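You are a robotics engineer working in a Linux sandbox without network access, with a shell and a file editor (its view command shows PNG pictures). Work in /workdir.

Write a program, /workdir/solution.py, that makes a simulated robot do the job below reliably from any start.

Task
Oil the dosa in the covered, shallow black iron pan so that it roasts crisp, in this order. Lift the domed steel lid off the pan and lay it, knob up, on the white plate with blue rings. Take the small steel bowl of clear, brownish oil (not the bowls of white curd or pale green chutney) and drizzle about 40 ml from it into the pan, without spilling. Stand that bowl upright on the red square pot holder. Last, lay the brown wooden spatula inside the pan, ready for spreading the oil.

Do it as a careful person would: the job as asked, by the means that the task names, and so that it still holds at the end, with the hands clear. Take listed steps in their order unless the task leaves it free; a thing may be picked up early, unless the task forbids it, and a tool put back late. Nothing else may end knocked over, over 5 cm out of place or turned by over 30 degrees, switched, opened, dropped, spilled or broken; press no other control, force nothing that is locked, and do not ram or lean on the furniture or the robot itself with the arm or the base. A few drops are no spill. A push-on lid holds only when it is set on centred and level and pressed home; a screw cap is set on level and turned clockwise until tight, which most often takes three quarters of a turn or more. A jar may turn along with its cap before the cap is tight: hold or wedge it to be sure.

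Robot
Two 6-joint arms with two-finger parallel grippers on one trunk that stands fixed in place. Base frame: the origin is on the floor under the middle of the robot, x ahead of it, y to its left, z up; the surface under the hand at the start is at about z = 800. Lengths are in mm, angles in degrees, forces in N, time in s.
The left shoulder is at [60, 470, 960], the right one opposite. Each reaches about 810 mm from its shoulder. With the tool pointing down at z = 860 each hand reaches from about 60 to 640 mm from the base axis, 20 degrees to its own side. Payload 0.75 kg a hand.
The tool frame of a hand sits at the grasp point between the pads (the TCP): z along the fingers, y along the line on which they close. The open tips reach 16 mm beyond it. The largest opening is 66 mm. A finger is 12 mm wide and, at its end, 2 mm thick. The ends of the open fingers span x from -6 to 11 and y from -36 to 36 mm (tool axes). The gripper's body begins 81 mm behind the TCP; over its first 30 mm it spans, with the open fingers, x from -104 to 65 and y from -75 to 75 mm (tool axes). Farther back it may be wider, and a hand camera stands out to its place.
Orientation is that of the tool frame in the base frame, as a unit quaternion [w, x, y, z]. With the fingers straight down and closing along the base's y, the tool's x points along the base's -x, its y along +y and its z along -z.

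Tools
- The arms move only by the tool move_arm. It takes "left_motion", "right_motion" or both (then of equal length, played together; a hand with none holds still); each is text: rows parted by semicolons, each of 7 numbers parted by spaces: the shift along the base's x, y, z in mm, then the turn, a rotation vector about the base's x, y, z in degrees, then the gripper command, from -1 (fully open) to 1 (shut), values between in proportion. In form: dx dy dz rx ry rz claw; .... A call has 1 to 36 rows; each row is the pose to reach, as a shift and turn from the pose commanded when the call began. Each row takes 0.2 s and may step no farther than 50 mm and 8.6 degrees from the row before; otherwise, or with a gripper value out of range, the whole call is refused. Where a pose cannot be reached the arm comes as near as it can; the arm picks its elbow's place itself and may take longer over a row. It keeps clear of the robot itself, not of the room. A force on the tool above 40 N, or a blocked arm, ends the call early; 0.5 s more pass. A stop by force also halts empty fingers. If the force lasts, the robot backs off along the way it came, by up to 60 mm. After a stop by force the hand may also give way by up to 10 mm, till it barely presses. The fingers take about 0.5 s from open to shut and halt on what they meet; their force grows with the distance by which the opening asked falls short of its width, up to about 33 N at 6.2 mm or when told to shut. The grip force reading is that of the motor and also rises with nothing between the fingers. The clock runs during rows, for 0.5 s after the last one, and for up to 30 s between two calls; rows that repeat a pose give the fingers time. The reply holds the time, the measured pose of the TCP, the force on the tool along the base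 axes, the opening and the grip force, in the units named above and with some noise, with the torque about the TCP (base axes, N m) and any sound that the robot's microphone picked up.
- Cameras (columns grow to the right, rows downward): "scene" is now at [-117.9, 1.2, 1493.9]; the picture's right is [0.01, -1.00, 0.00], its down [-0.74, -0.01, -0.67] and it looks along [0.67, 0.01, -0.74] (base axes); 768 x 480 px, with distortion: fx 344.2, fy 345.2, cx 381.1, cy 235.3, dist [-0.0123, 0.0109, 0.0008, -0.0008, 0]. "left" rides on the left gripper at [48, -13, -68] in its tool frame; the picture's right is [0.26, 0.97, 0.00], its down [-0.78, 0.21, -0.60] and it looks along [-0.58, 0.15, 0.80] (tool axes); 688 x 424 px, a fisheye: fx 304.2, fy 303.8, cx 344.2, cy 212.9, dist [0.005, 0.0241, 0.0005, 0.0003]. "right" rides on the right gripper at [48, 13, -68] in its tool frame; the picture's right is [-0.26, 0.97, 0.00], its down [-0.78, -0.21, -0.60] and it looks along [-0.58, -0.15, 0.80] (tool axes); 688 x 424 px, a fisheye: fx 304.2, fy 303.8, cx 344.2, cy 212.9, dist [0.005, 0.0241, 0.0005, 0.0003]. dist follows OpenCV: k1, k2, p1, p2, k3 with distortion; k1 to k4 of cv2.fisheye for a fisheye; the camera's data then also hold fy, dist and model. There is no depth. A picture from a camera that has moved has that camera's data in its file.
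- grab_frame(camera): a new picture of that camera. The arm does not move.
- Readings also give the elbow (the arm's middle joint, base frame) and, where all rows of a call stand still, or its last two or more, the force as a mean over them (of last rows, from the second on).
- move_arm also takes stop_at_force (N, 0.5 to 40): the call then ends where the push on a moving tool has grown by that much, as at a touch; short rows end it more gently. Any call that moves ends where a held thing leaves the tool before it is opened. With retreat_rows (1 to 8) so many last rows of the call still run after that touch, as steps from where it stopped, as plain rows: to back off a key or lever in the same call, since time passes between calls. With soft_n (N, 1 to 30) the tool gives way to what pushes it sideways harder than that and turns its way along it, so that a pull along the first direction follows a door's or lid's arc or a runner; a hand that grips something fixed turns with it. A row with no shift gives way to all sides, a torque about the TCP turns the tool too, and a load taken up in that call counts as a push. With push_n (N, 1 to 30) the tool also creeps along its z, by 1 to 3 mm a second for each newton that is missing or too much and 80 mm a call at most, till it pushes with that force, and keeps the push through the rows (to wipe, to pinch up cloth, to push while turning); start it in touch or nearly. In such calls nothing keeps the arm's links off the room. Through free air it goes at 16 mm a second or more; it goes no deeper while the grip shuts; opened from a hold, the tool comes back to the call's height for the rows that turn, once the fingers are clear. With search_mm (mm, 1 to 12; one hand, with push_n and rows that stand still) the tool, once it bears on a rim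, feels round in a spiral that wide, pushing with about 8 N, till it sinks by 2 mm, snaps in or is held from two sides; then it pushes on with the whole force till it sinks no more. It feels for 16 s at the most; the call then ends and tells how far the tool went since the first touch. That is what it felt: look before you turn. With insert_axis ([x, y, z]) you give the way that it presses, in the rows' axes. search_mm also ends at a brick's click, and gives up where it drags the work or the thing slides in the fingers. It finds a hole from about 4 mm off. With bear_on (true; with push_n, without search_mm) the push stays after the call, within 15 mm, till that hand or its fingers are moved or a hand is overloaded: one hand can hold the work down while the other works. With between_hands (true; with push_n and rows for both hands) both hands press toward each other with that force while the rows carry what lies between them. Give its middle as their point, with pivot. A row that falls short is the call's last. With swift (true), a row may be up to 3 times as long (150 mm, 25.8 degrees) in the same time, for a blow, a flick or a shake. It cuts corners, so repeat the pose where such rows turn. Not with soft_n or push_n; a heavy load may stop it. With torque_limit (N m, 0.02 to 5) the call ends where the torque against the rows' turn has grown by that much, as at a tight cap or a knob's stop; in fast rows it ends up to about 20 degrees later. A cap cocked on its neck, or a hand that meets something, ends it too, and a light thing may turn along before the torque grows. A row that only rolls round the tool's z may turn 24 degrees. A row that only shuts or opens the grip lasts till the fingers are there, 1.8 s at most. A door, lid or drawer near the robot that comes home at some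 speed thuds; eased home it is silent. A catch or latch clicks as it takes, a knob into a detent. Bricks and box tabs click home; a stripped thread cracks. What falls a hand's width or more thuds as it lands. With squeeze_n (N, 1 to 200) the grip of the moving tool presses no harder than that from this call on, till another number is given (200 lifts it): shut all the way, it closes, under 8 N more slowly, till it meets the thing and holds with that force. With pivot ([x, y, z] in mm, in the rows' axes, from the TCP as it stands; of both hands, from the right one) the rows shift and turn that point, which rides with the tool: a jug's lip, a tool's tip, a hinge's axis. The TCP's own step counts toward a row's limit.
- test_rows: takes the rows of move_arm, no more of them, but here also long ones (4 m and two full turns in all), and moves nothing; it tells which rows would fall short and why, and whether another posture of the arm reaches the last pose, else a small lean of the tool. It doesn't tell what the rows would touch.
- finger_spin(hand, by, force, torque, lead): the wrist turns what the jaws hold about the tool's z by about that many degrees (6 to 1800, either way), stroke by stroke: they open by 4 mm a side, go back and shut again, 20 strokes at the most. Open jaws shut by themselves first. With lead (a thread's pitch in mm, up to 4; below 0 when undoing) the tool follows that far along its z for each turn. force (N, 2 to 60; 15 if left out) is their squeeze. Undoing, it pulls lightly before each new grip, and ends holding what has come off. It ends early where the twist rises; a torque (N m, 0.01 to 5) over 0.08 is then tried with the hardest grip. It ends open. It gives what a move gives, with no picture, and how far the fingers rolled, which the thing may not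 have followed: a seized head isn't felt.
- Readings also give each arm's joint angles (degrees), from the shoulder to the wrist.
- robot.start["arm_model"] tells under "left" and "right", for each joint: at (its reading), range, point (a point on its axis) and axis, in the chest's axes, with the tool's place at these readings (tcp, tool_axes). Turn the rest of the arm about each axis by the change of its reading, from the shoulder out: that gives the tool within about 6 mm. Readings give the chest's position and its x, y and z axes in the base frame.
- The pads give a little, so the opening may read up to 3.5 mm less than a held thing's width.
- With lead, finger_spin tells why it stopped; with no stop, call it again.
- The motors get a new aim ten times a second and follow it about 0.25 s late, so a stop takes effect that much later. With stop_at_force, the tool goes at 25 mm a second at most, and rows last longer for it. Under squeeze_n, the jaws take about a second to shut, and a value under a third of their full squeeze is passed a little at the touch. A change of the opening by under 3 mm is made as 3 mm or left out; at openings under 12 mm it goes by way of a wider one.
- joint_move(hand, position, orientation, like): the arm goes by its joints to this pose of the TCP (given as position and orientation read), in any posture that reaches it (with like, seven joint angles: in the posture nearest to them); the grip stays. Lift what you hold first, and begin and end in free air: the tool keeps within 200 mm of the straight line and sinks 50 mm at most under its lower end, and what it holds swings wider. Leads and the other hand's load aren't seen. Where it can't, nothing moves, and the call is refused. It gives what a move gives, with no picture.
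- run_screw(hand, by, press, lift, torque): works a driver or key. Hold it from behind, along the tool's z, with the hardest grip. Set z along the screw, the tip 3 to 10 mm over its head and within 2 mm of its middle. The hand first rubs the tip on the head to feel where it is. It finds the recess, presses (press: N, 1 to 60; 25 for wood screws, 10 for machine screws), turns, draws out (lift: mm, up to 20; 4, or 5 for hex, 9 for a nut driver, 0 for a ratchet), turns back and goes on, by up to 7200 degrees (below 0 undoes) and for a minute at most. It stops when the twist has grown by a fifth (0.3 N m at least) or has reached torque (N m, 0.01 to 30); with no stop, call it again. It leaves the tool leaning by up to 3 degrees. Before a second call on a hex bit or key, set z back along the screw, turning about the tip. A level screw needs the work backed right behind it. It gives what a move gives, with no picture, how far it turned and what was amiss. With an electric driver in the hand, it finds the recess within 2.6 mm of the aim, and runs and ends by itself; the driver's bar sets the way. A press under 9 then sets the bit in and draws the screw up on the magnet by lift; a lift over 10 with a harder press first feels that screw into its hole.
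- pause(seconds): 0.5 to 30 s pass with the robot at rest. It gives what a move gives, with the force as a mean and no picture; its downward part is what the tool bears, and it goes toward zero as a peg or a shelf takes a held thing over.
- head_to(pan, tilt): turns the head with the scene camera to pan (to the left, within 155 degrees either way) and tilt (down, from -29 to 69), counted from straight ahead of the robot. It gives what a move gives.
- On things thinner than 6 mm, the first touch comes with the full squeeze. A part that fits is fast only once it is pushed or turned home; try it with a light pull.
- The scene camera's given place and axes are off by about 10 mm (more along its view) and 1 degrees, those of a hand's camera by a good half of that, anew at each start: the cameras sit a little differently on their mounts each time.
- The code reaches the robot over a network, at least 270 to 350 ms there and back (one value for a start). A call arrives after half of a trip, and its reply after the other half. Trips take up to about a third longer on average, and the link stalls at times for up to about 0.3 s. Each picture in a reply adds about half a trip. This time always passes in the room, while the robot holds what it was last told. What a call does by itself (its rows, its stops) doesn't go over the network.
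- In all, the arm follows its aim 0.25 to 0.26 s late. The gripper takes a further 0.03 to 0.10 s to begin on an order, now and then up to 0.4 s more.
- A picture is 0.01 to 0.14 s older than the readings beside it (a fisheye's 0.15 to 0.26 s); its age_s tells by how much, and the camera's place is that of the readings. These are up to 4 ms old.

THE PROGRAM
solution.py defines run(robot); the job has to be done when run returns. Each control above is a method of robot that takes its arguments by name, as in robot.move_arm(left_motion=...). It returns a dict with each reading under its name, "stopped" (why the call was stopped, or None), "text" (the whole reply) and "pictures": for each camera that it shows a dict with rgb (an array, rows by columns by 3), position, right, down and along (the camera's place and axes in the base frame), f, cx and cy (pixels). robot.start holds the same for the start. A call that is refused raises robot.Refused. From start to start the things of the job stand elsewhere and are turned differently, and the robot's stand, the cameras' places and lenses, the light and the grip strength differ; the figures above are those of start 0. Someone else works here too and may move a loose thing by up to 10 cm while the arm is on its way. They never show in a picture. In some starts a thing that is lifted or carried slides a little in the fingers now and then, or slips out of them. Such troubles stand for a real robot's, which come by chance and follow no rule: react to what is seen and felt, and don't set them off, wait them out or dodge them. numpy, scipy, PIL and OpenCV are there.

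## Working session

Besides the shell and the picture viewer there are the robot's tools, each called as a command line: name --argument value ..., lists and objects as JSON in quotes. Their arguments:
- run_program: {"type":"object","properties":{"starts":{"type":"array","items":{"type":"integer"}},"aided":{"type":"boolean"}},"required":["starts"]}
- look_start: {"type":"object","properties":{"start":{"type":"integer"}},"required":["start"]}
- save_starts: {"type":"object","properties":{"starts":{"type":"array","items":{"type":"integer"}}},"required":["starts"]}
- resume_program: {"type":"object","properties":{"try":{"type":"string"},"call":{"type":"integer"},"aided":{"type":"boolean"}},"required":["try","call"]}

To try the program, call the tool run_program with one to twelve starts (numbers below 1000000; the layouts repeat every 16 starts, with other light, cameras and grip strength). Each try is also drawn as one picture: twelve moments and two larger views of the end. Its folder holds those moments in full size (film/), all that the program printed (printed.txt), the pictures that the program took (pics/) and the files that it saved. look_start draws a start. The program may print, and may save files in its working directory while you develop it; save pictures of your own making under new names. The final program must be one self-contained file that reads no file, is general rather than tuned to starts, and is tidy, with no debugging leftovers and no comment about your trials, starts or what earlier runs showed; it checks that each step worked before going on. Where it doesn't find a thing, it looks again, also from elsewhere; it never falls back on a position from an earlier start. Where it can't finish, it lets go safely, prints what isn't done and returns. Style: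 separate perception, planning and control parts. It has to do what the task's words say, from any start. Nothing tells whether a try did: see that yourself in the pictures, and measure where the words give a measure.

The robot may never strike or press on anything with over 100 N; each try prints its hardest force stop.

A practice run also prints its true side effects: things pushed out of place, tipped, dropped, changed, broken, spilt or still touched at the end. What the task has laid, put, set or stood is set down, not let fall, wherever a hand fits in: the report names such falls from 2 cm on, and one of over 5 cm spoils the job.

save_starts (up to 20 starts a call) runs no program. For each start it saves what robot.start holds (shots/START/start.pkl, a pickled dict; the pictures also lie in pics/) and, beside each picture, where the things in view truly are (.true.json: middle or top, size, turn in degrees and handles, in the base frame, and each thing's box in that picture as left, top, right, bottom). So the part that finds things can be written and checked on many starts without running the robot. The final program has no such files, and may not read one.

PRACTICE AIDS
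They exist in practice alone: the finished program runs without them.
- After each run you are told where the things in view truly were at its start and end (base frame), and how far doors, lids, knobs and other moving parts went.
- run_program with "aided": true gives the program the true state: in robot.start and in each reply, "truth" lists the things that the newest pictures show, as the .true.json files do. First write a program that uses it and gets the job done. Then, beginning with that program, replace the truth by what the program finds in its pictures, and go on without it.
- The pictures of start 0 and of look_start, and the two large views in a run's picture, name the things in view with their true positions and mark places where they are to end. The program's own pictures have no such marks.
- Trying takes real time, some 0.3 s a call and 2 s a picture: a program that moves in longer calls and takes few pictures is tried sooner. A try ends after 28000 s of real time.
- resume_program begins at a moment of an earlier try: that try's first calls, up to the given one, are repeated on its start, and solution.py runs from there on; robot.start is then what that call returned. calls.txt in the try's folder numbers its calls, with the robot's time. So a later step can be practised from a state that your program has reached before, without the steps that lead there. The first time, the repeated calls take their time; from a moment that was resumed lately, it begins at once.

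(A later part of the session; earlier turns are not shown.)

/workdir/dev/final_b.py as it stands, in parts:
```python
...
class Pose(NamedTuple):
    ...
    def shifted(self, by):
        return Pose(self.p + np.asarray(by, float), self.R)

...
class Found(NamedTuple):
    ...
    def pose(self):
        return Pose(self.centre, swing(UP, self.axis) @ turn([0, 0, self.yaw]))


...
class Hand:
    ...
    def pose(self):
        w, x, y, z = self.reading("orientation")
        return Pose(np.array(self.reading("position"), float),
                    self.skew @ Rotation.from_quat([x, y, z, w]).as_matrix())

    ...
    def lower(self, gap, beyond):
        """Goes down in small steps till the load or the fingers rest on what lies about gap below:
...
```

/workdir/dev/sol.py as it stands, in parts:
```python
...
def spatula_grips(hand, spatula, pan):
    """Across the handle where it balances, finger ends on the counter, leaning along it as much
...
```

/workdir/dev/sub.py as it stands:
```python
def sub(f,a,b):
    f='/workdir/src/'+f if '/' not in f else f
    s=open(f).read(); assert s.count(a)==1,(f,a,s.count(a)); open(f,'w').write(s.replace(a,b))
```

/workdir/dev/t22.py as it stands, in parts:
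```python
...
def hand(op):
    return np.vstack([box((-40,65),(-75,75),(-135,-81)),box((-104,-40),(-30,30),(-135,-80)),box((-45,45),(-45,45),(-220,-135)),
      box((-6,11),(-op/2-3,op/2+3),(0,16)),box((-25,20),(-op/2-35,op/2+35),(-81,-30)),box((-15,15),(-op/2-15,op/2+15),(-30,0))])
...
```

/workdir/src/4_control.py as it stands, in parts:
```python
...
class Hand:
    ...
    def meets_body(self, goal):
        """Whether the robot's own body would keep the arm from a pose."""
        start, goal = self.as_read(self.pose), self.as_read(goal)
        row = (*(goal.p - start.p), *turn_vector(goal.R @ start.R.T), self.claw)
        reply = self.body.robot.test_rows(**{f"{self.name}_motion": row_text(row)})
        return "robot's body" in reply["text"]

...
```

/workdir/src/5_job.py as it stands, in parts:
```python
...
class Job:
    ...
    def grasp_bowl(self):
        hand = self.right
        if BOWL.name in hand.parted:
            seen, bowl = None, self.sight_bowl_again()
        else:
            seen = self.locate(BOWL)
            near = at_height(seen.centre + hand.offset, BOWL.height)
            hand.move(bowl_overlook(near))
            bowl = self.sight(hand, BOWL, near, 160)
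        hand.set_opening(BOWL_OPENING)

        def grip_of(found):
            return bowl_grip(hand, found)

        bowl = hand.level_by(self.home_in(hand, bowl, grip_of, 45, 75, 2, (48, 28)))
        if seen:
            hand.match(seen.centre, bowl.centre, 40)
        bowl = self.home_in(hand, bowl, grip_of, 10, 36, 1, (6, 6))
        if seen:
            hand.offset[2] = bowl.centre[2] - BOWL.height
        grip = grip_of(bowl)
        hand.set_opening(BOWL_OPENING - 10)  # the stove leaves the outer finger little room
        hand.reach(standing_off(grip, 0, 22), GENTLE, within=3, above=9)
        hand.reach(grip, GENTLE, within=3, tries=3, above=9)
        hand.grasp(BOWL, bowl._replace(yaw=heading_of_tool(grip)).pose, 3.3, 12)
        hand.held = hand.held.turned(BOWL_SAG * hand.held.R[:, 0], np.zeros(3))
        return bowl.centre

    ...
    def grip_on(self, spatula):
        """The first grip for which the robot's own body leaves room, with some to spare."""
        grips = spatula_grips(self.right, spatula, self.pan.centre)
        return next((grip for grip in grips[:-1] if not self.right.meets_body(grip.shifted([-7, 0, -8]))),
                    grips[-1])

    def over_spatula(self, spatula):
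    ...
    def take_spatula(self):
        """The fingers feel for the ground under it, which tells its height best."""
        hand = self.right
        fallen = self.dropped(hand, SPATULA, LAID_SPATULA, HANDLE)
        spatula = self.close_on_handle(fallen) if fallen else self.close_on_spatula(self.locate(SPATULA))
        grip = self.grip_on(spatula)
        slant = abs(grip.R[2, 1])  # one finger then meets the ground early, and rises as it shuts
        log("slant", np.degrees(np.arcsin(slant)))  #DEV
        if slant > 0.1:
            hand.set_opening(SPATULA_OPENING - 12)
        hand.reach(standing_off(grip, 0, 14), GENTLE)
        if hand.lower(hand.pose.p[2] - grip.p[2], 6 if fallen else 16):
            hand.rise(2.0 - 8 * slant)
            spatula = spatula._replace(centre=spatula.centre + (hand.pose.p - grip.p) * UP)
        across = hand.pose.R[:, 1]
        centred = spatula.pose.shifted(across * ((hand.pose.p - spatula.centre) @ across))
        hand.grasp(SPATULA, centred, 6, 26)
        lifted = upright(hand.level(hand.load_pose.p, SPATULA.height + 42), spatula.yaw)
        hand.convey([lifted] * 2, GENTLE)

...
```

View /workdir/runs/041_start3002/film.png

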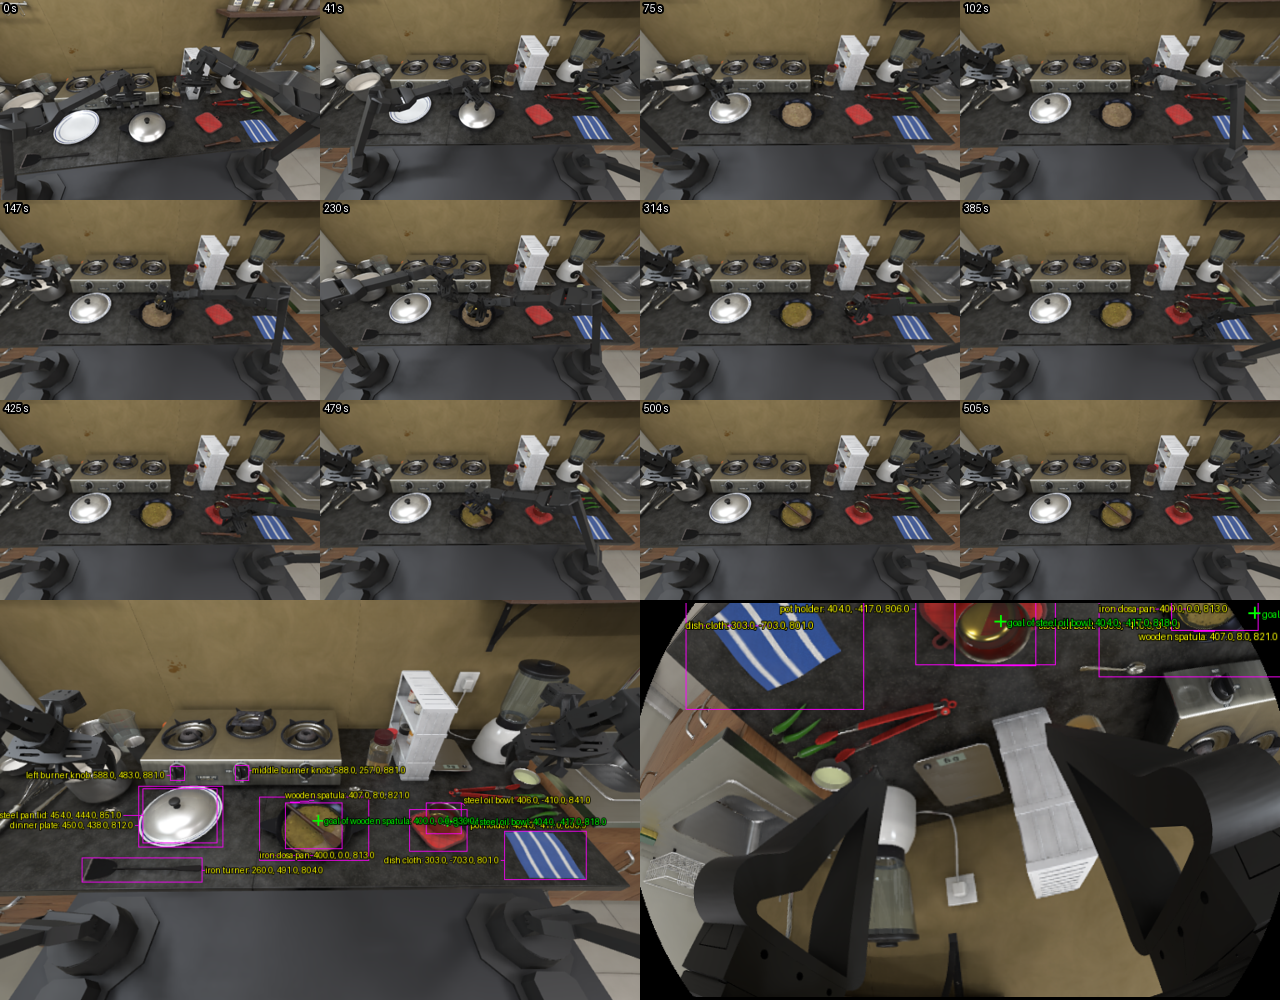

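```bash
cd /workdir && python3 - <<'EOF'
import sys
sys.path.insert(0,'dev')
from sub import sub
sub('5_job.py', '''        grips = spatula_grips(self.right, spatula, self.pan.centre)
        return next((grip for grip in grips[:-1] if not self.right.meets_body(grip.shifted([-7, 0, -8]))),
                    grips[-1])
''', '''        hand = self.right
        *grips, last = spatula_grips(hand, spatula, self.pan.centre)
        return next((grip for grip in grips if not hand.meets_body(grip.shifted([-7, 0, -8]))), last)
''')
sub('5_job.py', '''        if hand.lower(hand.pose.p[2] - grip.p[2], 6 if fallen else 16):
''', '''        early, beyond = (6, 12) if fallen else (0, 16)  # a fallen one's height is less sure
        if hand.lower(hand.pose.p[2] - grip.p[2] - early, beyond):
''')
EOF
dev/build.sh final && cp solution.py dev/final_c.py && rm -rf dev/src_final_c && cp -r src dev/src_final_c && md5sum solution.py && awk 'length>105{print FILENAME": "FNR": "length}' solution.py; diff dev/final_b.py solution.py
```

```text
c0430970010ef0c3199f4694b8da0545  solution.py
992c992
< def spatula_grip(hand, spatula, pan):
---
> def spatula_grips(hand, spatula, pan):
994c994
<     as the arm needs to reach the pan."""
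---
>     as the arm needs to reach the pan. Then the same, rolled ever farther from the robot's body."""
996c996,997
<     axes = swing(UP, spatula.axis) @ tool_axes(either_way(spatula.yaw, 60), lean)
---
>     heading = either_way(spatula.yaw, 60)
>     axes = swing(UP, spatula.axis) @ tool_axes(heading, lean)
998c999,1000
<     return Pose(ends - axes @ [3.0, 0.0, 16.0] + 5 * np.sin(np.radians(lean)) * UP, axes)
---
>     grip = Pose(ends - axes @ [3.0, 0.0, 16.0] + 5 * np.sin(np.radians(lean)) * UP, axes)
>     return [grip.turned(roll * toward(heading), spatula.centre) for roll in (0, 7, 12, 17)]
1059a1062,1065
> def row_text(numbers):
>     return " ".join(f"{number:.2f}" for number in numbers)
> 
> 
1123a1130,1136
>     def meets_body(self, goal):
>         """Whether the robot's own body would keep the arm from a pose."""
>         start, goal = self.as_read(self.pose), self.as_read(goal)
>         row = (*(goal.p - start.p), *turn_vector(goal.R @ start.R.T), self.claw)
>         reply = self.body.robot.test_rows(**{f"{self.name}_motion": row_text(row)})
>         return "robot's body" in reply["text"]
> 
1176,1178c1189,1191
<             text = ";".join(" ".join(f"{v:.2f}" for v in (
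<                 *(row[:3] - done[:3]), *turn_vector(turn(row[3:]) @ turn(done[3:]).T), self.claw))
<                 for row in chunk)
---
>             text = ";".join(row_text((*(row[:3] - done[:3]),
>                                       *turn_vector(turn(row[3:]) @ turn(done[3:]).T), self.claw))
>                             for row in chunk)
1651a1665,1670
>     def grip_on(self, spatula):
>         """The first grip for which the robot's own body leaves room, with some to spare."""
>         hand = self.right
>         *grips, last = spatula_grips(hand, spatula, self.pan.centre)
>         return next((grip for grip in grips if not hand.meets_body(grip.shifted([-7, 0, -8]))), last)
> 
1653c1672
<         return spatula_grip(self.right, spatula._replace(axis=UP), self.pan.centre)
---
>         return self.grip_on(spatula._replace(axis=UP))
1691c1710,1713
<         grip = spatula_grip(hand, spatula, self.pan.centre)
---
>         grip = self.grip_on(spatula)
>         slant = abs(grip.R[2, 1])  # one finger then meets the ground early, and rises as it shuts
>         if slant > 0.1:
>             hand.set_opening(SPATULA_OPENING - 12)
1693,1694c1715,1717
<         if hand.lower(hand.pose.p[2] - grip.p[2], 6 if fallen else 16):
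<             hand.rise(2.0)
---
>         early, beyond = (6, 12) if fallen else (0, 16)  # a fallen one's height is less sure
>         if hand.lower(hand.pose.p[2] - grip.p[2] - early, beyond):
>             hand.rise(2.0 - 8 * slant)
```

run_program --starts '[3012,3013,3014,3015,3016,3017,3018,3019,3020,3021,3022,3025]'

```text
start 3012: the program ran to its end; ended at 438 s after 202 calls; force stops 0; side effects: none; picture: runs/046_start3012/film.png
truly, at the start (base frame, mm): steel pan lid middle [400.0, 0.0, 852.0], turned -90.0 degrees; dinner plate middle [380.0, 320.0, 812.0], turned -90.0 degrees; steel oil bowl middle [688.0, -166.0, 831.0], turned -90.0 degrees; iron dosa pan middle [400.0, 0.0, 813.0], turned -90.0 degrees; pot holder middle [423.0, -318.0, 806.0], turned -139.0 degrees; wooden spatula middle [260.0, -321.0, 807.0], turned 93.0 degrees; oil spoon middle [565.0, -200.0, 807.0], turned 82.0 degrees; right burner knob middle [588.0, 26.0, 881.0], turned to 0.0 degrees (shut 0.0, open 170.0); lid middle [722.0, -263.0, 940.0], turned -72.0 degrees; lid middle [685.0, -395.0, 957.0], turned 180.0 degrees; middle burner knob middle [588.0, 257.0, 881.0], turned to 0.0 degrees (shut 0.0, open 170.0); oil jar middle [722.0, -263.0, 874.0], turned -72.0 degrees; lid middle [765.0, -395.0, 957.0], turned 180.0 degrees
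truly, at the end (base frame, mm): steel pan lid middle [387.0, 317.0, 851.0], turned -90.0 degrees; dinner plate middle [380.0, 321.0, 812.0], turned -90.0 degrees; steel oil bowl middle [415.0, -305.0, 841.0], turned -79.0 degrees; iron dosa pan middle [400.0, 0.0, 813.0], turned -90.0 degrees; pot holder middle [425.0, -317.0, 806.0], turned -138.0 degrees; wooden spatula middle [400.0, 1.0, 823.0], turned 56.0 degrees; iron turner middle [260.0, 491.0, 804.0], turned -90.0 degrees; left burner knob middle [588.0, 483.0, 881.0], turned to 0.0 degrees (shut 0.0, open 170.0); lid middle [690.0, -395.0, 1079.0], turned 180.0 degrees; paprika jar middle [690.0, -395.0, 1045.0], turned 180.0 degrees; dish cloth middle [303.0, -703.0, 801.0], its own corners [[224.0, -618.0, 801.0], [219.0, -777.0, 801.0], [378.0, -784.0, 801.0], [383.0, -625.0, 801.0]], 100% lying open; lid middle [685.0, -395.0, 957.0], turned 180.0 degrees; middle burner knob middle [588.0, 257.0, 881.0], turned to 0.0 degrees (shut 0.0, open 170.0); cinnamon jar middle [685.0, -395.0, 923.0], turned 180.0 degrees
truly, parts that move: right burner knob turns from 0 (shut) to 170 (open) degrees: 0 at the start, 0 to 0 on the way, 0 at the end; middle burner knob turns from 0 (shut) to 170 (open) degrees: 0 at the start, 0 to 0 on the way, 0 at the end; left burner knob turns from 0 (shut) to 170 (open) degrees: 0 at the start, 0 to 0 on the way, 0 at the end; top right drawers drawer slides from 0 (shut) to 475 (open) mm: 0 at the start, 0 to 0 on the way, 0 at the end
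Done, with about 40 ml of oil in the pan.

start 3013: the program ran to its end; ended at 446 s after 216 calls; force stops 0; side effects: none; picture: runs/046_start3013/film.png
truly, at the start (base frame, mm): steel pan lid middle [400.0, 0.0, 852.0], turned -90.0 degrees; dinner plate middle [380.0, 320.0, 812.0], turned -90.0 degrees; steel oil bowl middle [688.0, -166.0, 831.0], turned -90.0 degrees; iron dosa pan middle [400.0, 0.0, 813.0], turned -90.0 degrees; pot holder middle [419.0, -305.0, 806.0], turned 54.0 degrees; wooden spatula middle [280.0, -329.0, 807.0], turned -90.0 degrees; right burner knob middle [588.0, 26.0, 881.0], turned to 0.0 degrees (shut 0.0, open 170.0); middle burner knob middle [588.0, 257.0, 881.0], turned to 0.0 degrees (shut 0.0, open 170.0); oil spoon middle [565.0, -200.0, 807.0], turned 82.0 degrees
truly, at the end (base frame, mm): steel pan lid middle [382.0, 325.0, 851.0], turned -90.0 degrees; dinner plate middle [380.0, 321.0, 812.0], turned -91.0 degrees; steel oil bowl middle [427.0, -313.0, 841.0], turned -82.0 degrees; iron dosa pan middle [400.0, 0.0, 813.0], turned -90.0 degrees; pot holder middle [420.0, -305.0, 806.0], turned 54.0 degrees; wooden spatula middle [402.0, 1.0, 823.0], turned -124.0 degrees; iron turner middle [260.0, 491.0, 804.0], turned -90.0 degrees; left burner knob middle [588.0, 483.0, 881.0], turned to 0.0 degrees (shut 0.0, open 170.0); lid middle [690.0, -395.0, 1079.0], turned 180.0 degrees; paprika jar middle [690.0, -395.0, 1045.0], turned 180.0 degrees; dish cloth middle [303.0, -703.0, 801.0], its own corners [[224.0, -618.0, 801.0], [219.0, -777.0, 801.0], [378.0, -784.0, 801.0], [383.0, -625.0, 801.0]], 100% lying open; lid middle [685.0, -395.0, 957.0], turned 180.0 degrees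; middle burner knob middle [588.0, 257.0, 881.0], turned to 0.0 degrees (shut 0.0, open 170.0); cinnamon jar middle [685.0, -395.0, 923.0], turned 180.0 degrees
truly, parts that move: right burner knob turns from 0 (shut) to 170 (open) degrees: 0 at the start, 0 to 0 on the way, 0 at the end; middle burner knob turns from 0 (shut) to 170 (open) degrees: 0 at the start, 0 to 0 on the way, 0 at the end; left burner knob turns from 0 (shut) to 170 (open) degrees: 0 at the start, 0 to 0 on the way, 0 at the end; top right drawers drawer slides from 0 (shut) to 475 (open) mm: 0 at the start, 0 to 0 on the way, 0 at the end; second right drawers drawer slides from 0 (shut) to 475 (open) mm: 0 at the start, 0 to 0 on the way, 0 at the end
Trouble: the spatula is not where it was seen.
Done, with about 38 ml of oil in the pan.

start 3014: the program ran to its end; ended at 545 s after 268 calls; force stops 0; side effects: none; picture: runs/046_start3014/film.png
truly, at the start (base frame, mm): steel pan lid middle [400.0, 0.0, 852.0], turned -90.0 degrees; dinner plate middle [380.0, 320.0, 812.0], turned -90.0 degrees; steel oil bowl middle [688.0, -166.0, 831.0], turned -90.0 degrees; iron dosa pan middle [400.0, 0.0, 813.0], turned -90.0 degrees; pot holder middle [439.0, -277.0, 806.0], turned -87.0 degrees; wooden spatula middle [287.0, -403.0, 807.0], turned 79.0 degrees; oil spoon middle [565.0, -200.0, 807.0], turned 82.0 degrees; right burner knob middle [588.0, 26.0, 881.0], turned to 0.0 degrees (shut 0.0, open 170.0); lid middle [722.0, -263.0, 940.0], turned -72.0 degrees; middle burner knob middle [588.0, 257.0, 881.0], turned to 0.0 degrees (shut 0.0, open 170.0); oil jar middle [722.0, -263.0, 874.0], turned -72.0 degrees
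truly, at the end (base frame, mm): steel pan lid middle [386.0, 319.0, 851.0], turned -88.0 degrees; dinner plate middle [380.0, 320.0, 812.0], turned -90.0 degrees; steel oil bowl middle [426.0, -276.0, 841.0], turned -72.0 degrees; iron dosa pan middle [400.0, 0.0, 813.0], turned -90.0 degrees; pot holder middle [441.0, -276.0, 806.0], turned -87.0 degrees; wooden spatula middle [401.0, 2.0, 822.0], turned 53.0 degrees; iron turner middle [260.0, 491.0, 804.0], turned -90.0 degrees; left burner knob middle [588.0, 483.0, 881.0], turned to 0.0 degrees (shut 0.0, open 170.0); lid middle [690.0, -395.0, 1079.0], turned 180.0 degrees; paprika jar middle [690.0, -395.0, 1045.0], turned 180.0 degrees; dish cloth middle [303.0, -703.0, 801.0], its own corners [[224.0, -618.0, 801.0], [219.0, -777.0, 801.0], [378.0, -784.0, 801.0], [383.0, -625.0, 801.0]], 100% lying open; lid middle [685.0, -395.0, 957.0], turned 180.0 degrees; middle burner knob middle [588.0, 257.0, 881.0], turned to 0.0 degrees (shut 0.0, open 170.0); cinnamon jar middle [685.0, -395.0, 923.0], turned 180.0 degrees
truly, parts that move: right burner knob turns from 0 (shut) to 170 (open) degrees: 0 at the start, 0 to 0 on the way, 0 at the end; middle burner knob turns from 0 (shut) to 170 (open) degrees: 0 at the start, 0 to 0 on the way, 0 at the end; left burner knob turns from 0 (shut) to 170 (open) degrees: 0 at the start, 0 to 0 on the way, 0 at the end; top right drawers drawer slides from 0 (shut) to 475 (open) mm: 0 at the start, 0 to 0 on the way, 0 at the end; second right drawers drawer slides from 0 (shut) to 475 (open) mm: 0 at the start, 0 to 0 on the way, 0 at the end
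Trouble: the oil bowl is slipping.
Trouble: the oil bowl is slipping.
Done, with about 39 ml of oil in the pan.

start 3015: the program ran to its end; ended at 464 s after 221 calls; force stops 0; side effects: none; picture: runs/046_start3015/film.png
truly, at the start (base frame, mm): steel pan lid middle [400.0, 0.0, 852.0], turned -90.0 degrees; dinner plate middle [380.0, 320.0, 812.0], turned -90.0 degrees; steel oil bowl middle [688.0, -166.0, 831.0], turned -90.0 degrees; iron dosa pan middle [400.0, 0.0, 813.0], turned -90.0 degrees; pot holder middle [449.0, -381.0, 806.0], turned 6.0 degrees; wooden spatula middle [271.0, -416.0, 807.0], turned 103.0 degrees; right burner knob middle [588.0, 26.0, 881.0], turned to 0.0 degrees (shut 0.0, open 170.0); oil spoon middle [565.0, -200.0, 807.0], turned 82.0 degrees; middle burner knob middle [588.0, 257.0, 881.0], turned to 0.0 degrees (shut 0.0, open 170.0); lid middle [722.0, -263.0, 940.0], turned -72.0 degrees; oil jar middle [722.0, -263.0, 874.0], turned -72.0 degrees; lid middle [765.0, -395.0, 957.0], turned 180.0 degrees; lid middle [786.0, -312.0, 913.0], turned -90.0 degrees; black pepper jar middle [780.0, -395.0, 1045.0], turned 180.0 degrees; turmeric jar middle [765.0, -395.0, 923.0], turned 180.0 degrees; spice rack middle [778.0, -393.0, 951.0], turned -90.0 degrees
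truly, at the end (base frame, mm): steel pan lid middle [377.0, 316.0, 851.0], turned -91.0 degrees; dinner plate middle [380.0, 320.0, 812.0], turned -90.0 degrees; steel oil bowl middle [449.0, -389.0, 841.0], turned -89.0 degrees; iron dosa pan middle [400.0, 0.0, 813.0], turned -90.0 degrees; pot holder middle [450.0, -381.0, 806.0], turned 6.0 degrees; wooden spatula middle [403.0, -1.0, 823.0], turned 51.0 degrees; iron turner middle [260.0, 491.0, 804.0], turned -90.0 degrees; left burner knob middle [588.0, 483.0, 881.0], turned to 0.0 degrees (shut 0.0, open 170.0); lid middle [690.0, -395.0, 1079.0], turned 180.0 degrees; paprika jar middle [690.0, -395.0, 1045.0], turned 180.0 degrees; lid middle [685.0, -395.0, 957.0], turned 180.0 degrees; dish cloth middle [303.0, -703.0, 801.0], its own corners [[224.0, -618.0, 801.0], [219.0, -777.0, 801.0], [378.0, -784.0, 801.0], [383.0, -625.0, 801.0]], 100% lying open; middle burner knob middle [588.0, 257.0, 881.0], turned to 0.0 degrees (shut 0.0, open 170.0); cinnamon jar middle [685.0, -395.0, 923.0], turned 180.0 degrees
truly, parts that move: right burner knob turns from 0 (shut) to 170 (open) degrees: 0 at the start, 0 to 0 on the way, 0 at the end; middle burner knob turns from 0 (shut) to 170 (open) degrees: 0 at the start, 0 to 0 on the way, 0 at the end; left burner knob turns from 0 (shut) to 170 (open) degrees: 0 at the start, 0 to 0 on the way, 0 at the end; top right drawers drawer slides from 0 (shut) to 475 (open) mm: 0 at the start, 0 to 0 on the way, 0 at the end; second right drawers drawer slides from 0 (shut) to 475 (open) mm: 0 at the start, 0 to 0 on the way, 0 at the end
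Done, with about 40 ml of oil in the pan.

start 3016: the program ran to its end; ended at 456 s after 220 calls; force stops 0; side effects: none; picture: runs/046_start3016/film.png
truly, at the start (base frame, mm): steel pan lid middle [400.0, 0.0, 852.0], turned -90.0 degrees; dinner plate middle [380.0, 320.0, 812.0], turned -90.0 degrees; steel oil bowl middle [688.0, -166.0, 831.0], turned -90.0 degrees; iron dosa pan middle [400.0, 0.0, 813.0], turned -90.0 degrees; pot holder middle [444.0, -374.0, 806.0], turned 85.0 degrees; wooden spatula middle [272.0, -348.0, 807.0], turned 64.0 degrees; right burner knob middle [588.0, 26.0, 881.0], turned to 0.0 degrees (shut 0.0, open 170.0); oil spoon middle [565.0, -200.0, 807.0], turned 82.0 degrees; middle burner knob middle [588.0, 257.0, 881.0], turned to 0.0 degrees (shut 0.0, open 170.0); lid middle [722.0, -263.0, 940.0], turned -72.0 degrees
truly, at the end (base frame, mm): steel pan lid middle [376.0, 317.0, 851.0], turned -91.0 degrees; dinner plate middle [380.0, 320.0, 812.0], turned -90.0 degrees; steel oil bowl middle [445.0, -356.0, 842.0], turned -79.0 degrees; iron dosa pan middle [400.0, 0.0, 813.0], turned -90.0 degrees; pot holder middle [445.0, -374.0, 806.0], turned 85.0 degrees; wooden spatula middle [398.0, 1.0, 822.0], turned 51.0 degrees; iron turner middle [260.0, 491.0, 804.0], turned -90.0 degrees; left burner knob middle [588.0, 483.0, 881.0], turned to 0.0 degrees (shut 0.0, open 170.0); lid middle [690.0, -395.0, 1079.0], turned 180.0 degrees; paprika jar middle [690.0, -395.0, 1045.0], turned 180.0 degrees; dish cloth middle [303.0, -703.0, 801.0], its own corners [[224.0, -618.0, 801.0], [219.0, -777.0, 801.0], [378.0, -784.0, 801.0], [383.0, -625.0, 801.0]], 100% lying open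; lid middle [685.0, -395.0, 957.0], turned 180.0 degrees; middle burner knob middle [588.0, 257.0, 881.0], turned to 0.0 degrees (shut 0.0, open 170.0); cinnamon jar middle [685.0, -395.0, 923.0], turned 180.0 degrees
truly, parts that move: right burner knob turns from 0 (shut) to 170 (open) degrees: 0 at the start, 0 to 0 on the way, 0 at the end; middle burner knob turns from 0 (shut) to 170 (open) degrees: 0 at the start, 0 to 0 on the way, 0 at the end; left burner knob turns from 0 (shut) to 170 (open) degrees: 0 at the start, 0 to 0 on the way, 0 at the end; top right drawers drawer slides from 0 (shut) to 475 (open) mm: 0 at the start, 0 to 0 on the way, 0 at the end; right pot cupboard door turns from 0 (shut) to 108 (open) degrees: 0 at the start, 0 to 0 on the way, 0 at the end; second right drawers drawer slides from 0 (shut) to 475 (open) mm: 0 at the start, 0 to 0 on the way, 0 at the end
Done, with about 38 ml of oil in the pan.

start 3017: the program ran to its end; ended at 438 s after 209 calls; force stops 0; side effects: none; picture: runs/046_start3017/film.png
truly, at the start (base frame, mm): steel pan lid middle [400.0, 0.0, 852.0], turned -90.0 degrees; dinner plate middle [380.0, 320.0, 812.0], turned -90.0 degrees; steel oil bowl middle [688.0, -166.0, 831.0], turned -90.0 degrees; iron dosa pan middle [400.0, 0.0, 813.0], turned -90.0 degrees; pot holder middle [413.0, -335.0, 806.0], turned -101.0 degrees; wooden spatula middle [280.0, -329.0, 807.0], turned -90.0 degrees; right burner knob middle [588.0, 25.0, 881.0], turned to 0.0 degrees (shut 0.0, open 170.0); oil spoon middle [565.0, -200.0, 807.0], turned 82.0 degrees; middle burner knob middle [588.0, 257.0, 881.0], turned to 0.0 degrees (shut 0.0, open 170.0); lid middle [721.0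, -263.0, 940.0], turned -72.0 degrees; oil jar middle [721.0, -263.0, 874.0], turned -72.0 degrees
truly, at the end (base frame, mm): steel pan lid middle [385.0, 324.0, 851.0], turned -89.0 degrees; dinner plate middle [380.0, 320.0, 812.0], turned -90.0 degrees; steel oil bowl middle [407.0, -330.0, 841.0], turned -80.0 degrees; iron dosa pan middle [400.0, 0.0, 813.0], turned -90.0 degrees; pot holder middle [415.0, -334.0, 806.0], turned -101.0 degrees; wooden spatula middle [400.0, 3.0, 822.0], turned -128.0 degrees; iron turner middle [260.0, 491.0, 804.0], turned -90.0 degrees; left burner knob middle [588.0, 483.0, 881.0], turned to 0.0 degrees (shut 0.0, open 170.0); lid middle [690.0, -395.0, 1079.0], turned 180.0 degrees; paprika jar middle [690.0, -395.0, 1045.0], turned 180.0 degrees; lid middle [685.0, -395.0, 957.0], turned 180.0 degrees; dish cloth middle [303.0, -703.0, 801.0], its own corners [[224.0, -618.0, 801.0], [219.0, -777.0, 801.0], [378.0, -785.0, 801.0], [383.0, -625.0, 801.0]], 100% lying open; middle burner knob middle [588.0, 257.0, 881.0], turned to 0.0 degrees (shut 0.0, open 170.0); cinnamon jar middle [685.0, -395.0, 923.0], turned 180.0 degrees
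truly, parts that move: right burner knob turns from 0 (shut) to 170 (open) degrees: 0 at the start, 0 to 0 on the way, 0 at the end; middle burner knob turns from 0 (shut) to 170 (open) degrees: 0 at the start, 0 to 0 on the way, 0 at the end; left burner knob turns from 0 (shut) to 170 (open) degrees: 0 at the start, 0 to 0 on the way, 0 at the end; top right drawers drawer slides from 0 (shut) to 475 (open) mm: 0 at the start, 0 to 0 on the way, 0 at the end; second right drawers drawer slides from 0 (shut) to 475 (open) mm: 0 at the start, 0 to 0 on the way, 0 at the end
Done, with about 39 ml of oil in the pan.

start 3018: the program ran to its end; ended at 494 s after 227 calls; force stops 0; side effects: none; picture: runs/046_start3018/film.png
truly, at the start (base frame, mm): steel pan lid middle [400.0, 0.0, 852.0], turned -90.0 degrees; dinner plate middle [450.0, 438.0, 812.0], turned -90.0 degrees; steel oil bowl middle [688.0, -166.0, 831.0], turned -90.0 degrees; iron dosa pan middle [400.0, 0.0, 813.0], turned -90.0 degrees; pot holder middle [402.0, -418.0, 806.0], turned -157.0 degrees; wooden spatula middle [244.0, -431.0, 807.0], turned -84.0 degrees; right burner knob middle [588.0, 25.0, 881.0], turned to 0.0 degrees (shut 0.0, open 170.0); middle burner knob middle [588.0, 257.0, 881.0], turned to 0.0 degrees (shut 0.0, open 170.0); oil spoon middle [565.0, -200.0, 807.0], turned 82.0 degrees
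truly, at the end (base frame, mm): steel pan lid middle [452.0, 447.0, 851.0], turned -90.0 degrees; dinner plate middle [451.0, 438.0, 812.0], turned -90.0 degrees; steel oil bowl middle [406.0, -410.0, 841.0], turned -92.0 degrees; iron dosa pan middle [400.0, 0.0, 813.0], turned -90.0 degrees; pot holder middle [404.0, -418.0, 806.0], turned -157.0 degrees; wooden spatula middle [408.0, 3.0, 822.0], turned -132.0 degrees; iron turner middle [260.0, 491.0, 804.0], turned -90.0 degrees; left burner knob middle [588.0, 483.0, 881.0], turned to 0.0 degrees (shut 0.0, open 170.0); lid middle [690.0, -395.0, 1079.0], turned 180.0 degrees; paprika jar middle [690.0, -395.0, 1045.0], turned 180.0 degrees; lid middle [685.0, -395.0, 957.0], turned 180.0 degrees; middle burner knob middle [588.0, 257.0, 881.0], turned to 0.0 degrees (shut 0.0, open 170.0); dish cloth middle [303.0, -703.0, 801.0], its own corners [[224.0, -618.0, 801.0], [219.0, -777.0, 801.0], [378.0, -785.0, 801.0], [383.0, -625.0, 801.0]], 100% lying open; cinnamon jar middle [685.0, -395.0, 923.0], turned 180.0 degrees
truly, parts that move: right burner knob turns from 0 (shut) to 170 (open) degrees: 0 at the start, 0 to 0 on the way, 0 at the end; middle burner knob turns from 0 (shut) to 170 (open) degrees: 0 at the start, 0 to 0 on the way, 0 at the end; left burner knob turns from 0 (shut) to 170 (open) degrees: 0 at the start, 0 to 0 on the way, 0 at the end; top right drawers drawer slides from 0 (shut) to 475 (open) mm: 0 at the start, 0 to 0 on the way, 0 at the end; second right drawers drawer slides from 0 (shut) to 475 (open) mm: 0 at the start, 0 to 0 on the way, 0 at the end
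Done, with about 42 ml of oil in the pan.

start 3019: the program ran to its end; ended at 473 s after 226 calls; force stops 0; side effects: none; picture: runs/046_start3019/film.png
truly, at the start (base frame, mm): steel pan lid middle [400.0, 50.0, 852.0], turned -90.0 degrees; dinner plate middle [450.0, 410.0, 812.0], turned 88.0 degrees; steel oil bowl middle [688.0, -116.0, 831.0], turned -90.0 degrees; iron dosa pan middle [400.0, 50.0, 813.0], turned -90.0 degrees; pot holder middle [417.0, -275.0, 806.0], turned -117.0 degrees; wooden spatula middle [235.0, -301.0, 807.0], turned -103.0 degrees; right burner knob middle [588.0, 75.0, 881.0], turned to 0.0 degrees (shut 0.0, open 170.0); oil spoon middle [565.0, -150.0, 807.0], turned 82.0 degrees; lid middle [685.0, -345.0, 957.0], turned 180.0 degrees; middle burner knob middle [588.0, 307.0, 881.0], turned to 0.0 degrees (shut 0.0, open 170.0); lid middle [721.0, -213.0, 940.0], turned -72.0 degrees; oil jar middle [721.0, -213.0, 874.0], turned -72.0 degrees; lid middle [786.0, -263.0, 913.0], turned -90.0 degrees; turmeric jar middle [765.0, -345.0, 923.0], turned 180.0 degrees; black pepper jar middle [780.0, -345.0, 1045.0], turned 180.0 degrees; lid middle [780.0, -345.0, 1079.0], turned 180.0 degrees
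truly, at the end (base frame, mm): steel pan lid middle [455.0, 418.0, 851.0], turned -90.0 degrees; dinner plate middle [450.0, 411.0, 812.0], turned 87.0 degrees; steel oil bowl middle [404.0, -272.0, 841.0], turned -74.0 degrees; iron dosa pan middle [400.0, 50.0, 813.0], turned -90.0 degrees; pot holder middle [421.0, -275.0, 806.0], turned -117.0 degrees; wooden spatula middle [403.0, 55.0, 822.0], turned -126.0 degrees; iron turner middle [260.0, 541.0, 804.0], turned -90.0 degrees; dish cloth middle [303.0, -653.0, 801.0], its own corners [[224.0, -568.0, 801.0], [219.0, -727.0, 801.0], [378.0, -735.0, 801.0], [383.0, -575.0, 801.0]], 100% lying open; left burner knob middle [588.0, 533.0, 881.0], turned to 0.0 degrees (shut 0.0, open 170.0); middle burner knob middle [588.0, 307.0, 881.0], turned to 0.0 degrees (shut 0.0, open 170.0); lid middle [690.0, -345.0, 1079.0], turned 180.0 degrees; paprika jar middle [690.0, -345.0, 1045.0], turned 180.0 degrees; tongs middle [564.0, -595.0, 815.0], turned -90.0 degrees; lid middle [685.0, -345.0, 957.0], turned 180.0 degrees
truly, parts that move: right burner knob turns from 0 (shut) to 170 (open) degrees: 0 at the start, 0 to 0 on the way, 0 at the end; middle burner knob turns from 0 (shut) to 170 (open) degrees: 0 at the start, 0 to 0 on the way, 0 at the end; left burner knob turns from 0 (shut) to 170 (open) degrees: 0 at the start, 0 to 0 on the way, 0 at the end; top right drawers drawer slides from 0 (shut) to 475 (open) mm: 0 at the start, 0 to 0 on the way, 0 at the end; right pot cupboard door turns from 0 (shut) to 108 (open) degrees: 0 at the start, 0 to 0 on the way, 0 at the end; second right drawers drawer slides from 0 (shut) to 475 (open) mm: 0 at the start, 0 to 0 on the way, 0 at the end
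Trouble: the spatula is not where it was seen.
Done, with about 38 ml of oil in the pan.

start 3020: the program ran to its end; ended at 608 s after 299 calls; force stops 0; side effects: none; picture: runs/046_start3020/film.png
truly, at the start (base frame, mm): steel pan lid middle [400.0, 0.0, 852.0], turned -90.0 degrees; dinner plate middle [380.0, 320.0, 812.0], turned -90.0 degrees; steel oil bowl middle [688.0, -166.0, 831.0], turned -90.0 degrees; iron dosa pan middle [400.0, 0.0, 813.0], turned -90.0 degrees; pot holder middle [440.0, -300.0, 806.0], turned -90.0 degrees; wooden spatula middle [269.0, -364.0, 807.0], turned -72.0 degrees; right burner knob middle [588.0, 26.0, 881.0], turned to 0.0 degrees (shut 0.0, open 170.0); middle burner knob middle [588.0, 257.0, 881.0], turned to 0.0 degrees (shut 0.0, open 170.0); oil spoon middle [565.0, -200.0, 807.0], turned 82.0 degrees; lid middle [722.0, -263.0, 940.0], turned -72.0 degrees
truly, at the end (base frame, mm): steel pan lid middle [382.0, 323.0, 851.0], turned -89.0 degrees; dinner plate middle [377.0, 322.0, 812.0], turned -90.0 degrees; steel oil bowl middle [432.0, -292.0, 841.0], turned -68.0 degrees; iron dosa pan middle [400.0, 1.0, 813.0], turned -90.0 degrees; pot holder middle [446.0, -299.0, 806.0], turned -90.0 degrees; wooden spatula middle [408.0, 3.0, 823.0], turned -125.0 degrees; iron turner middle [260.0, 491.0, 804.0], turned -90.0 degrees; left burner knob middle [588.0, 483.0, 881.0], turned to 0.0 degrees (shut 0.0, open 170.0); lid middle [690.0, -395.0, 1079.0], turned 180.0 degrees; paprika jar middle [690.0, -395.0, 1045.0], turned 180.0 degrees; dish cloth middle [303.0, -703.0, 801.0], its own corners [[224.0, -618.0, 801.0], [219.0, -777.0, 801.0], [378.0, -784.0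, 801.0], [383.0, -625.0, 801.0]], 100% lying open; lid middle [685.0, -395.0, 957.0], turned 180.0 degrees; middle burner knob middle [588.0, 257.0, 881.0], turned to 0.0 degrees (shut 0.0, open 170.0); cinnamon jar middle [685.0, -395.0, 923.0], turned 180.0 degrees; tongs middle [565.0, -645.0, 815.0], turned -90.0 degrees
truly, parts that move: right burner knob turns from 0 (shut) to 170 (open) degrees: 0 at the start, 0 to 0 on the way, 0 at the end; middle burner knob turns from 0 (shut) to 170 (open) degrees: 0 at the start, 0 to 0 on the way, 0 at the end; left burner knob turns from 0 (shut) to 170 (open) degrees: 0 at the start, 0 to 0 on the way, 0 at the end; top right drawers drawer slides from 0 (shut) to 475 (open) mm: 0 at the start, 0 to 0 on the way, 0 at the end; second right drawers drawer slides from 0 (shut) to 475 (open) mm: 0 at the start, 0 to 0 on the way, 0 at the end
The step did not hold; doing it again.
Trouble: the spatula slipped out of the fingers.
Done, with about 40 ml of oil in the pan.

start 3021: the program ran to its end; ended at 549 s after 269 calls; force stops 0; side effects: none; picture: runs/046_start3021/film.png
truly, at the start (base frame, mm): steel pan lid middle [400.0, 50.0, 852.0], turned -90.0 degrees; dinner plate middle [380.0, 370.0, 812.0], turned -90.0 degrees; steel oil bowl middle [688.0, -116.0, 831.0], turned -90.0 degrees; iron dosa pan middle [400.0, 50.0, 813.0], turned -90.0 degrees; pot holder middle [419.0, -252.0, 806.0], turned -150.0 degrees; wooden spatula middle [236.0, -394.0, 807.0], turned 75.0 degrees; right burner knob middle [588.0, 76.0, 881.0], turned to 0.0 degrees (shut 0.0, open 170.0); oil spoon middle [565.0, -150.0, 807.0], turned 82.0 degrees; middle burner knob middle [588.0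, 307.0, 881.0], turned to 0.0 degrees (shut 0.0, open 170.0); lid middle [722.0, -213.0, 940.0], turned -72.0 degrees; oil jar middle [722.0, -213.0, 874.0], turned -72.0 degrees
truly, at the end (base frame, mm): steel pan lid middle [376.0, 368.0, 851.0], turned -90.0 degrees; dinner plate middle [380.0, 370.0, 812.0], turned -90.0 degrees; steel oil bowl middle [412.0, -249.0, 841.0], turned -68.0 degrees; iron dosa pan middle [400.0, 50.0, 813.0], turned -90.0 degrees; pot holder middle [421.0, -251.0, 806.0], turned -149.0 degrees; wooden spatula middle [400.0, 50.0, 823.0], turned 59.0 degrees; iron turner middle [260.0, 541.0, 804.0], turned -90.0 degrees; left burner knob middle [588.0, 533.0, 881.0], turned to 0.0 degrees (shut 0.0, open 170.0); dish cloth middle [303.0, -653.0, 801.0], its own corners [[224.0, -568.0, 801.0], [219.0, -727.0, 801.0], [378.0, -734.0, 801.0], [383.0, -575.0, 801.0]], 100% lying open; lid middle [690.0, -345.0, 1079.0], turned 180.0 degrees; middle burner knob middle [588.0, 307.0, 881.0], turned to 0.0 degrees (shut 0.0, open 170.0); paprika jar middle [690.0, -345.0, 1045.0], turned 180.0 degrees; tongs middle [565.0, -595.0, 815.0], turned -90.0 degrees
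truly, parts that move: right burner knob turns from 0 (shut) to 170 (open) degrees: 0 at the start, 0 to 0 on the way, 0 at the end; middle burner knob turns from 0 (shut) to 170 (open) degrees: 0 at the start, 0 to 0 on the way, 0 at the end; left burner knob turns from 0 (shut) to 170 (open) degrees: 0 at the start, 0 to 0 on the way, 0 at the end; top right drawers drawer slides from 0 (shut) to 475 (open) mm: 0 at the start, 0 to 0 on the way, 0 at the end; second right drawers drawer slides from 0 (shut) to 475 (open) mm: 0 at the start, 0 to 0 on the way, 0 at the end
Trouble: the spatula is not where it was seen.
Trouble: the spatula slipped out of the fingers.
Done, with about 39 ml of oil in the pan.

start 3022: the program ran to its end; ended at 414 s after 206 calls; force stops 0; side effects: none; picture: runs/046_start3022/film.png
truly, at the start (base frame, mm): steel pan lid middle [400.0, -50.0, 852.0], turned -90.0 degrees; dinner plate middle [380.0, 270.0, 812.0], turned -90.0 degrees; steel oil bowl middle [688.0, -216.0, 831.0], turned -90.0 degrees; iron dosa pan middle [400.0, -50.0, 813.0], turned -90.0 degrees; pot holder middle [437.0, -429.0, 806.0], turned 163.0 degrees; wooden spatula middle [257.0, -470.0, 807.0], turned 66.0 degrees; right burner knob middle [588.0, -24.0, 881.0], turned to 0.0 degrees (shut 0.0, open 170.0); middle burner knob middle [588.0, 207.0, 881.0], turned to 0.0 degrees (shut 0.0, open 170.0); oil spoon middle [565.0, -250.0, 807.0], turned 82.0 degrees; lid middle [685.0, -445.0, 957.0], turned 180.0 degrees; cinnamon jar middle [685.0, -445.0, 923.0], turned 180.0 degrees; lid middle [722.0, -313.0, 940.0], turned -72.0 degrees; low pan support middle [778.0, -23.0, 925.0], turned -45.0 degrees; burner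 head middle [778.0, -23.0, 913.0], turned -90.0 degrees; drip tray middle [778.0, -23.0, 905.0], turned -70.0 degrees; oil jar middle [722.0, -313.0, 874.0], turned -72.0 degrees
truly, at the end (base frame, mm): steel pan lid middle [388.0, 270.0, 851.0], turned -91.0 degrees; dinner plate middle [380.0, 272.0, 812.0], turned -92.0 degrees; steel oil bowl middle [447.0, -422.0, 841.0], turned -96.0 degrees; iron dosa pan middle [400.0, -50.0, 813.0], turned -90.0 degrees; pot holder middle [438.0, -429.0, 806.0], turned 163.0 degrees; wooden spatula middle [407.0, -47.0, 822.0], turned 48.0 degrees; iron turner middle [260.0, 441.0, 804.0], turned -90.0 degrees; left burner knob middle [588.0, 433.0, 881.0], turned to 0.0 degrees (shut 0.0, open 170.0); lid middle [690.0, -445.0, 1079.0], turned 180.0 degrees; paprika jar middle [690.0, -445.0, 1045.0], turned 180.0 degrees; lid middle [685.0, -445.0, 957.0], turned 180.0 degrees; cinnamon jar middle [685.0, -445.0, 923.0], turned 180.0 degrees
truly, parts that move: right burner knob turns from 0 (shut) to 170 (open) degrees: 0 at the start, 0 to 0 on the way, 0 at the end; middle burner knob turns from 0 (shut) to 170 (open) degrees: 0 at the start, 0 to 0 on the way, 0 at the end; left burner knob turns from 0 (shut) to 170 (open) degrees: 0 at the start, 0 to 0 on the way, 0 at the end; top right drawers drawer slides from 0 (shut) to 475 (open) mm: 0 at the start, 0 to 0 on the way, 0 at the end; second right drawers drawer slides from 0 (shut) to 475 (open) mm: 0 at the start, 0 to 0 on the way, 0 at the end; right pot cupboard door turns from 0 (shut) to 108 (open) degrees: 0 at the start, 0 to 0 on the way, 0 at the end
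Done, with about 40 ml of oil in the pan.

start 3025: the program ran to its end; ended at 404 s after 203 calls; force stops 0; side effects: none; picture: runs/046_start3025/film.png
truly, at the start (base frame, mm): steel pan lid middle [400.0, -50.0, 852.0], turned -90.0 degrees; dinner plate middle [380.0, 270.0, 812.0], turned -90.0 degrees; steel oil bowl middle [688.0, -216.0, 831.0], turned -90.0 degrees; iron dosa pan middle [400.0, -50.0, 813.0], turned -90.0 degrees; pot holder middle [411.0, -423.0, 806.0], turned -96.0 degrees; wooden spatula middle [234.0, -386.0, 807.0], turned 90.0 degrees; oil spoon middle [565.0, -250.0, 807.0], turned 82.0 degrees; right burner knob middle [588.0, -25.0, 881.0], turned to 0.0 degrees (shut 0.0, open 170.0); lid middle [721.0, -313.0, 940.0], turned -72.0 degrees; middle burner knob middle [588.0, 207.0, 881.0], turned to 0.0 degrees (shut 0.0, open 170.0); oil jar middle [721.0, -313.0, 874.0], turned -72.0 degrees
truly, at the end (base frame, mm): steel pan lid middle [380.0, 270.0, 851.0], turned -92.0 degrees; dinner plate middle [380.0, 270.0, 812.0], turned -91.0 degrees; steel oil bowl middle [396.0, -418.0, 841.0], turned -99.0 degrees; iron dosa pan middle [400.0, -50.0, 813.0], turned -90.0 degrees; pot holder middle [413.0, -422.0, 806.0], turned -96.0 degrees; wooden spatula middle [399.0, -49.0, 822.0], turned 52.0 degrees; iron turner middle [260.0, 441.0, 804.0], turned -90.0 degrees; left burner knob middle [588.0, 433.0, 881.0], turned to 0.0 degrees (shut 0.0, open 170.0); lid middle [690.0, -445.0, 1079.0], turned 180.0 degrees; paprika jar middle [690.0, -445.0, 1045.0], turned 180.0 degrees; lid middle [685.0, -445.0, 957.0], turned 180.0 degrees; cinnamon jar middle [685.0, -445.0, 923.0],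 turned 180.0 degrees; dish cloth middle [303.0, -753.0, 801.0], its own corners [[224.0, -668.0, 801.0], [219.0, -827.0, 801.0], [378.0, -835.0, 801.0], [383.0, -675.0, 801.0]], 100% lying open
truly, parts that move: right burner knob turns from 0 (shut) to 170 (open) degrees: 0 at the start, 0 to 0 on the way, 0 at the end; middle burner knob turns from 0 (shut) to 170 (open) degrees: 0 at the start, 0 to 0 on the way, 0 at the end; left burner knob turns from 0 (shut) to 170 (open) degrees: 0 at the start, 0 to 0 on the way, 0 at the end; top right drawers drawer slides from 0 (shut) to 475 (open) mm: 0 at the start, 0 to 0 on the way, 0 at the end
Done, with about 38 ml of oil in the pan.
```

```bash
cd /workdir; python3 - <<'EOF'
import glob,cv2,numpy as np
tiles=[]
for d in sorted(glob.glob('/workdir/runs/046_start*')):
    f=sorted(glob.glob(d+'/pics/*_scene.png'))[-1]
    im=cv2.imread(f)[165:345,150:570]
    cv2.putText(im,d[-4:],(4,16),cv2.FONT_HERSHEY_SIMPLEX,0.55,(0,255,255),1)
    tiles.append(im)
cv2.imwrite('/tmp/m.png',cv2.resize(np.vstack([np.hstack(tiles[i:i+3]) for i in range(0,12,3)]),None,fx=1.2,fy=1.2,interpolation=cv2.INTER_CUBIC))
EOF
cat runs/046_start3020/printed.txt; ls runs/046_start3020/pics | grep png | tr '\n' ' '
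```

```text
The step did not hold; doing it again.
Trouble: the spatula slipped out of the fingers.
Done, with about 40 ml of oil in the pan.
000_left.png 000_right.png 000_scene.png 004_left.png 009_right.png 013_scene.png 014_scene.png 015_scene.png 018_left.png 020_left.png 021_scene.png 037_scene.png 050_scene.png 051_scene.png 052_scene.png 053_scene.png 055_right.png 059_right.png 062_right.png 064_right.png 098_scene.png 102_left.png 108_left.png 114_left.png 115_scene.png 117_left.png 126_left.png 132_left.png 133_scene.png 135_left.png 143_left.png 149_left.png 150_scene.png 152_left.png 160_left.png 166_left.png 169_scene.png 187_scene.png 191_scene.png 209_scene.png 210_scene.png 211_scene.png 214_right.png 218_right.png 222_right.png 225_right.png 253_scene.png 258_scene.png 259_scene.png 260_scene.png 267_right.png 270_right.png 286_scene.png 287_scene.png 293_right.png 296_right.png 311_scene.png 314_scene.png 333_scene.png 334_scene.png 335_scene.png 336_scene.png 
```

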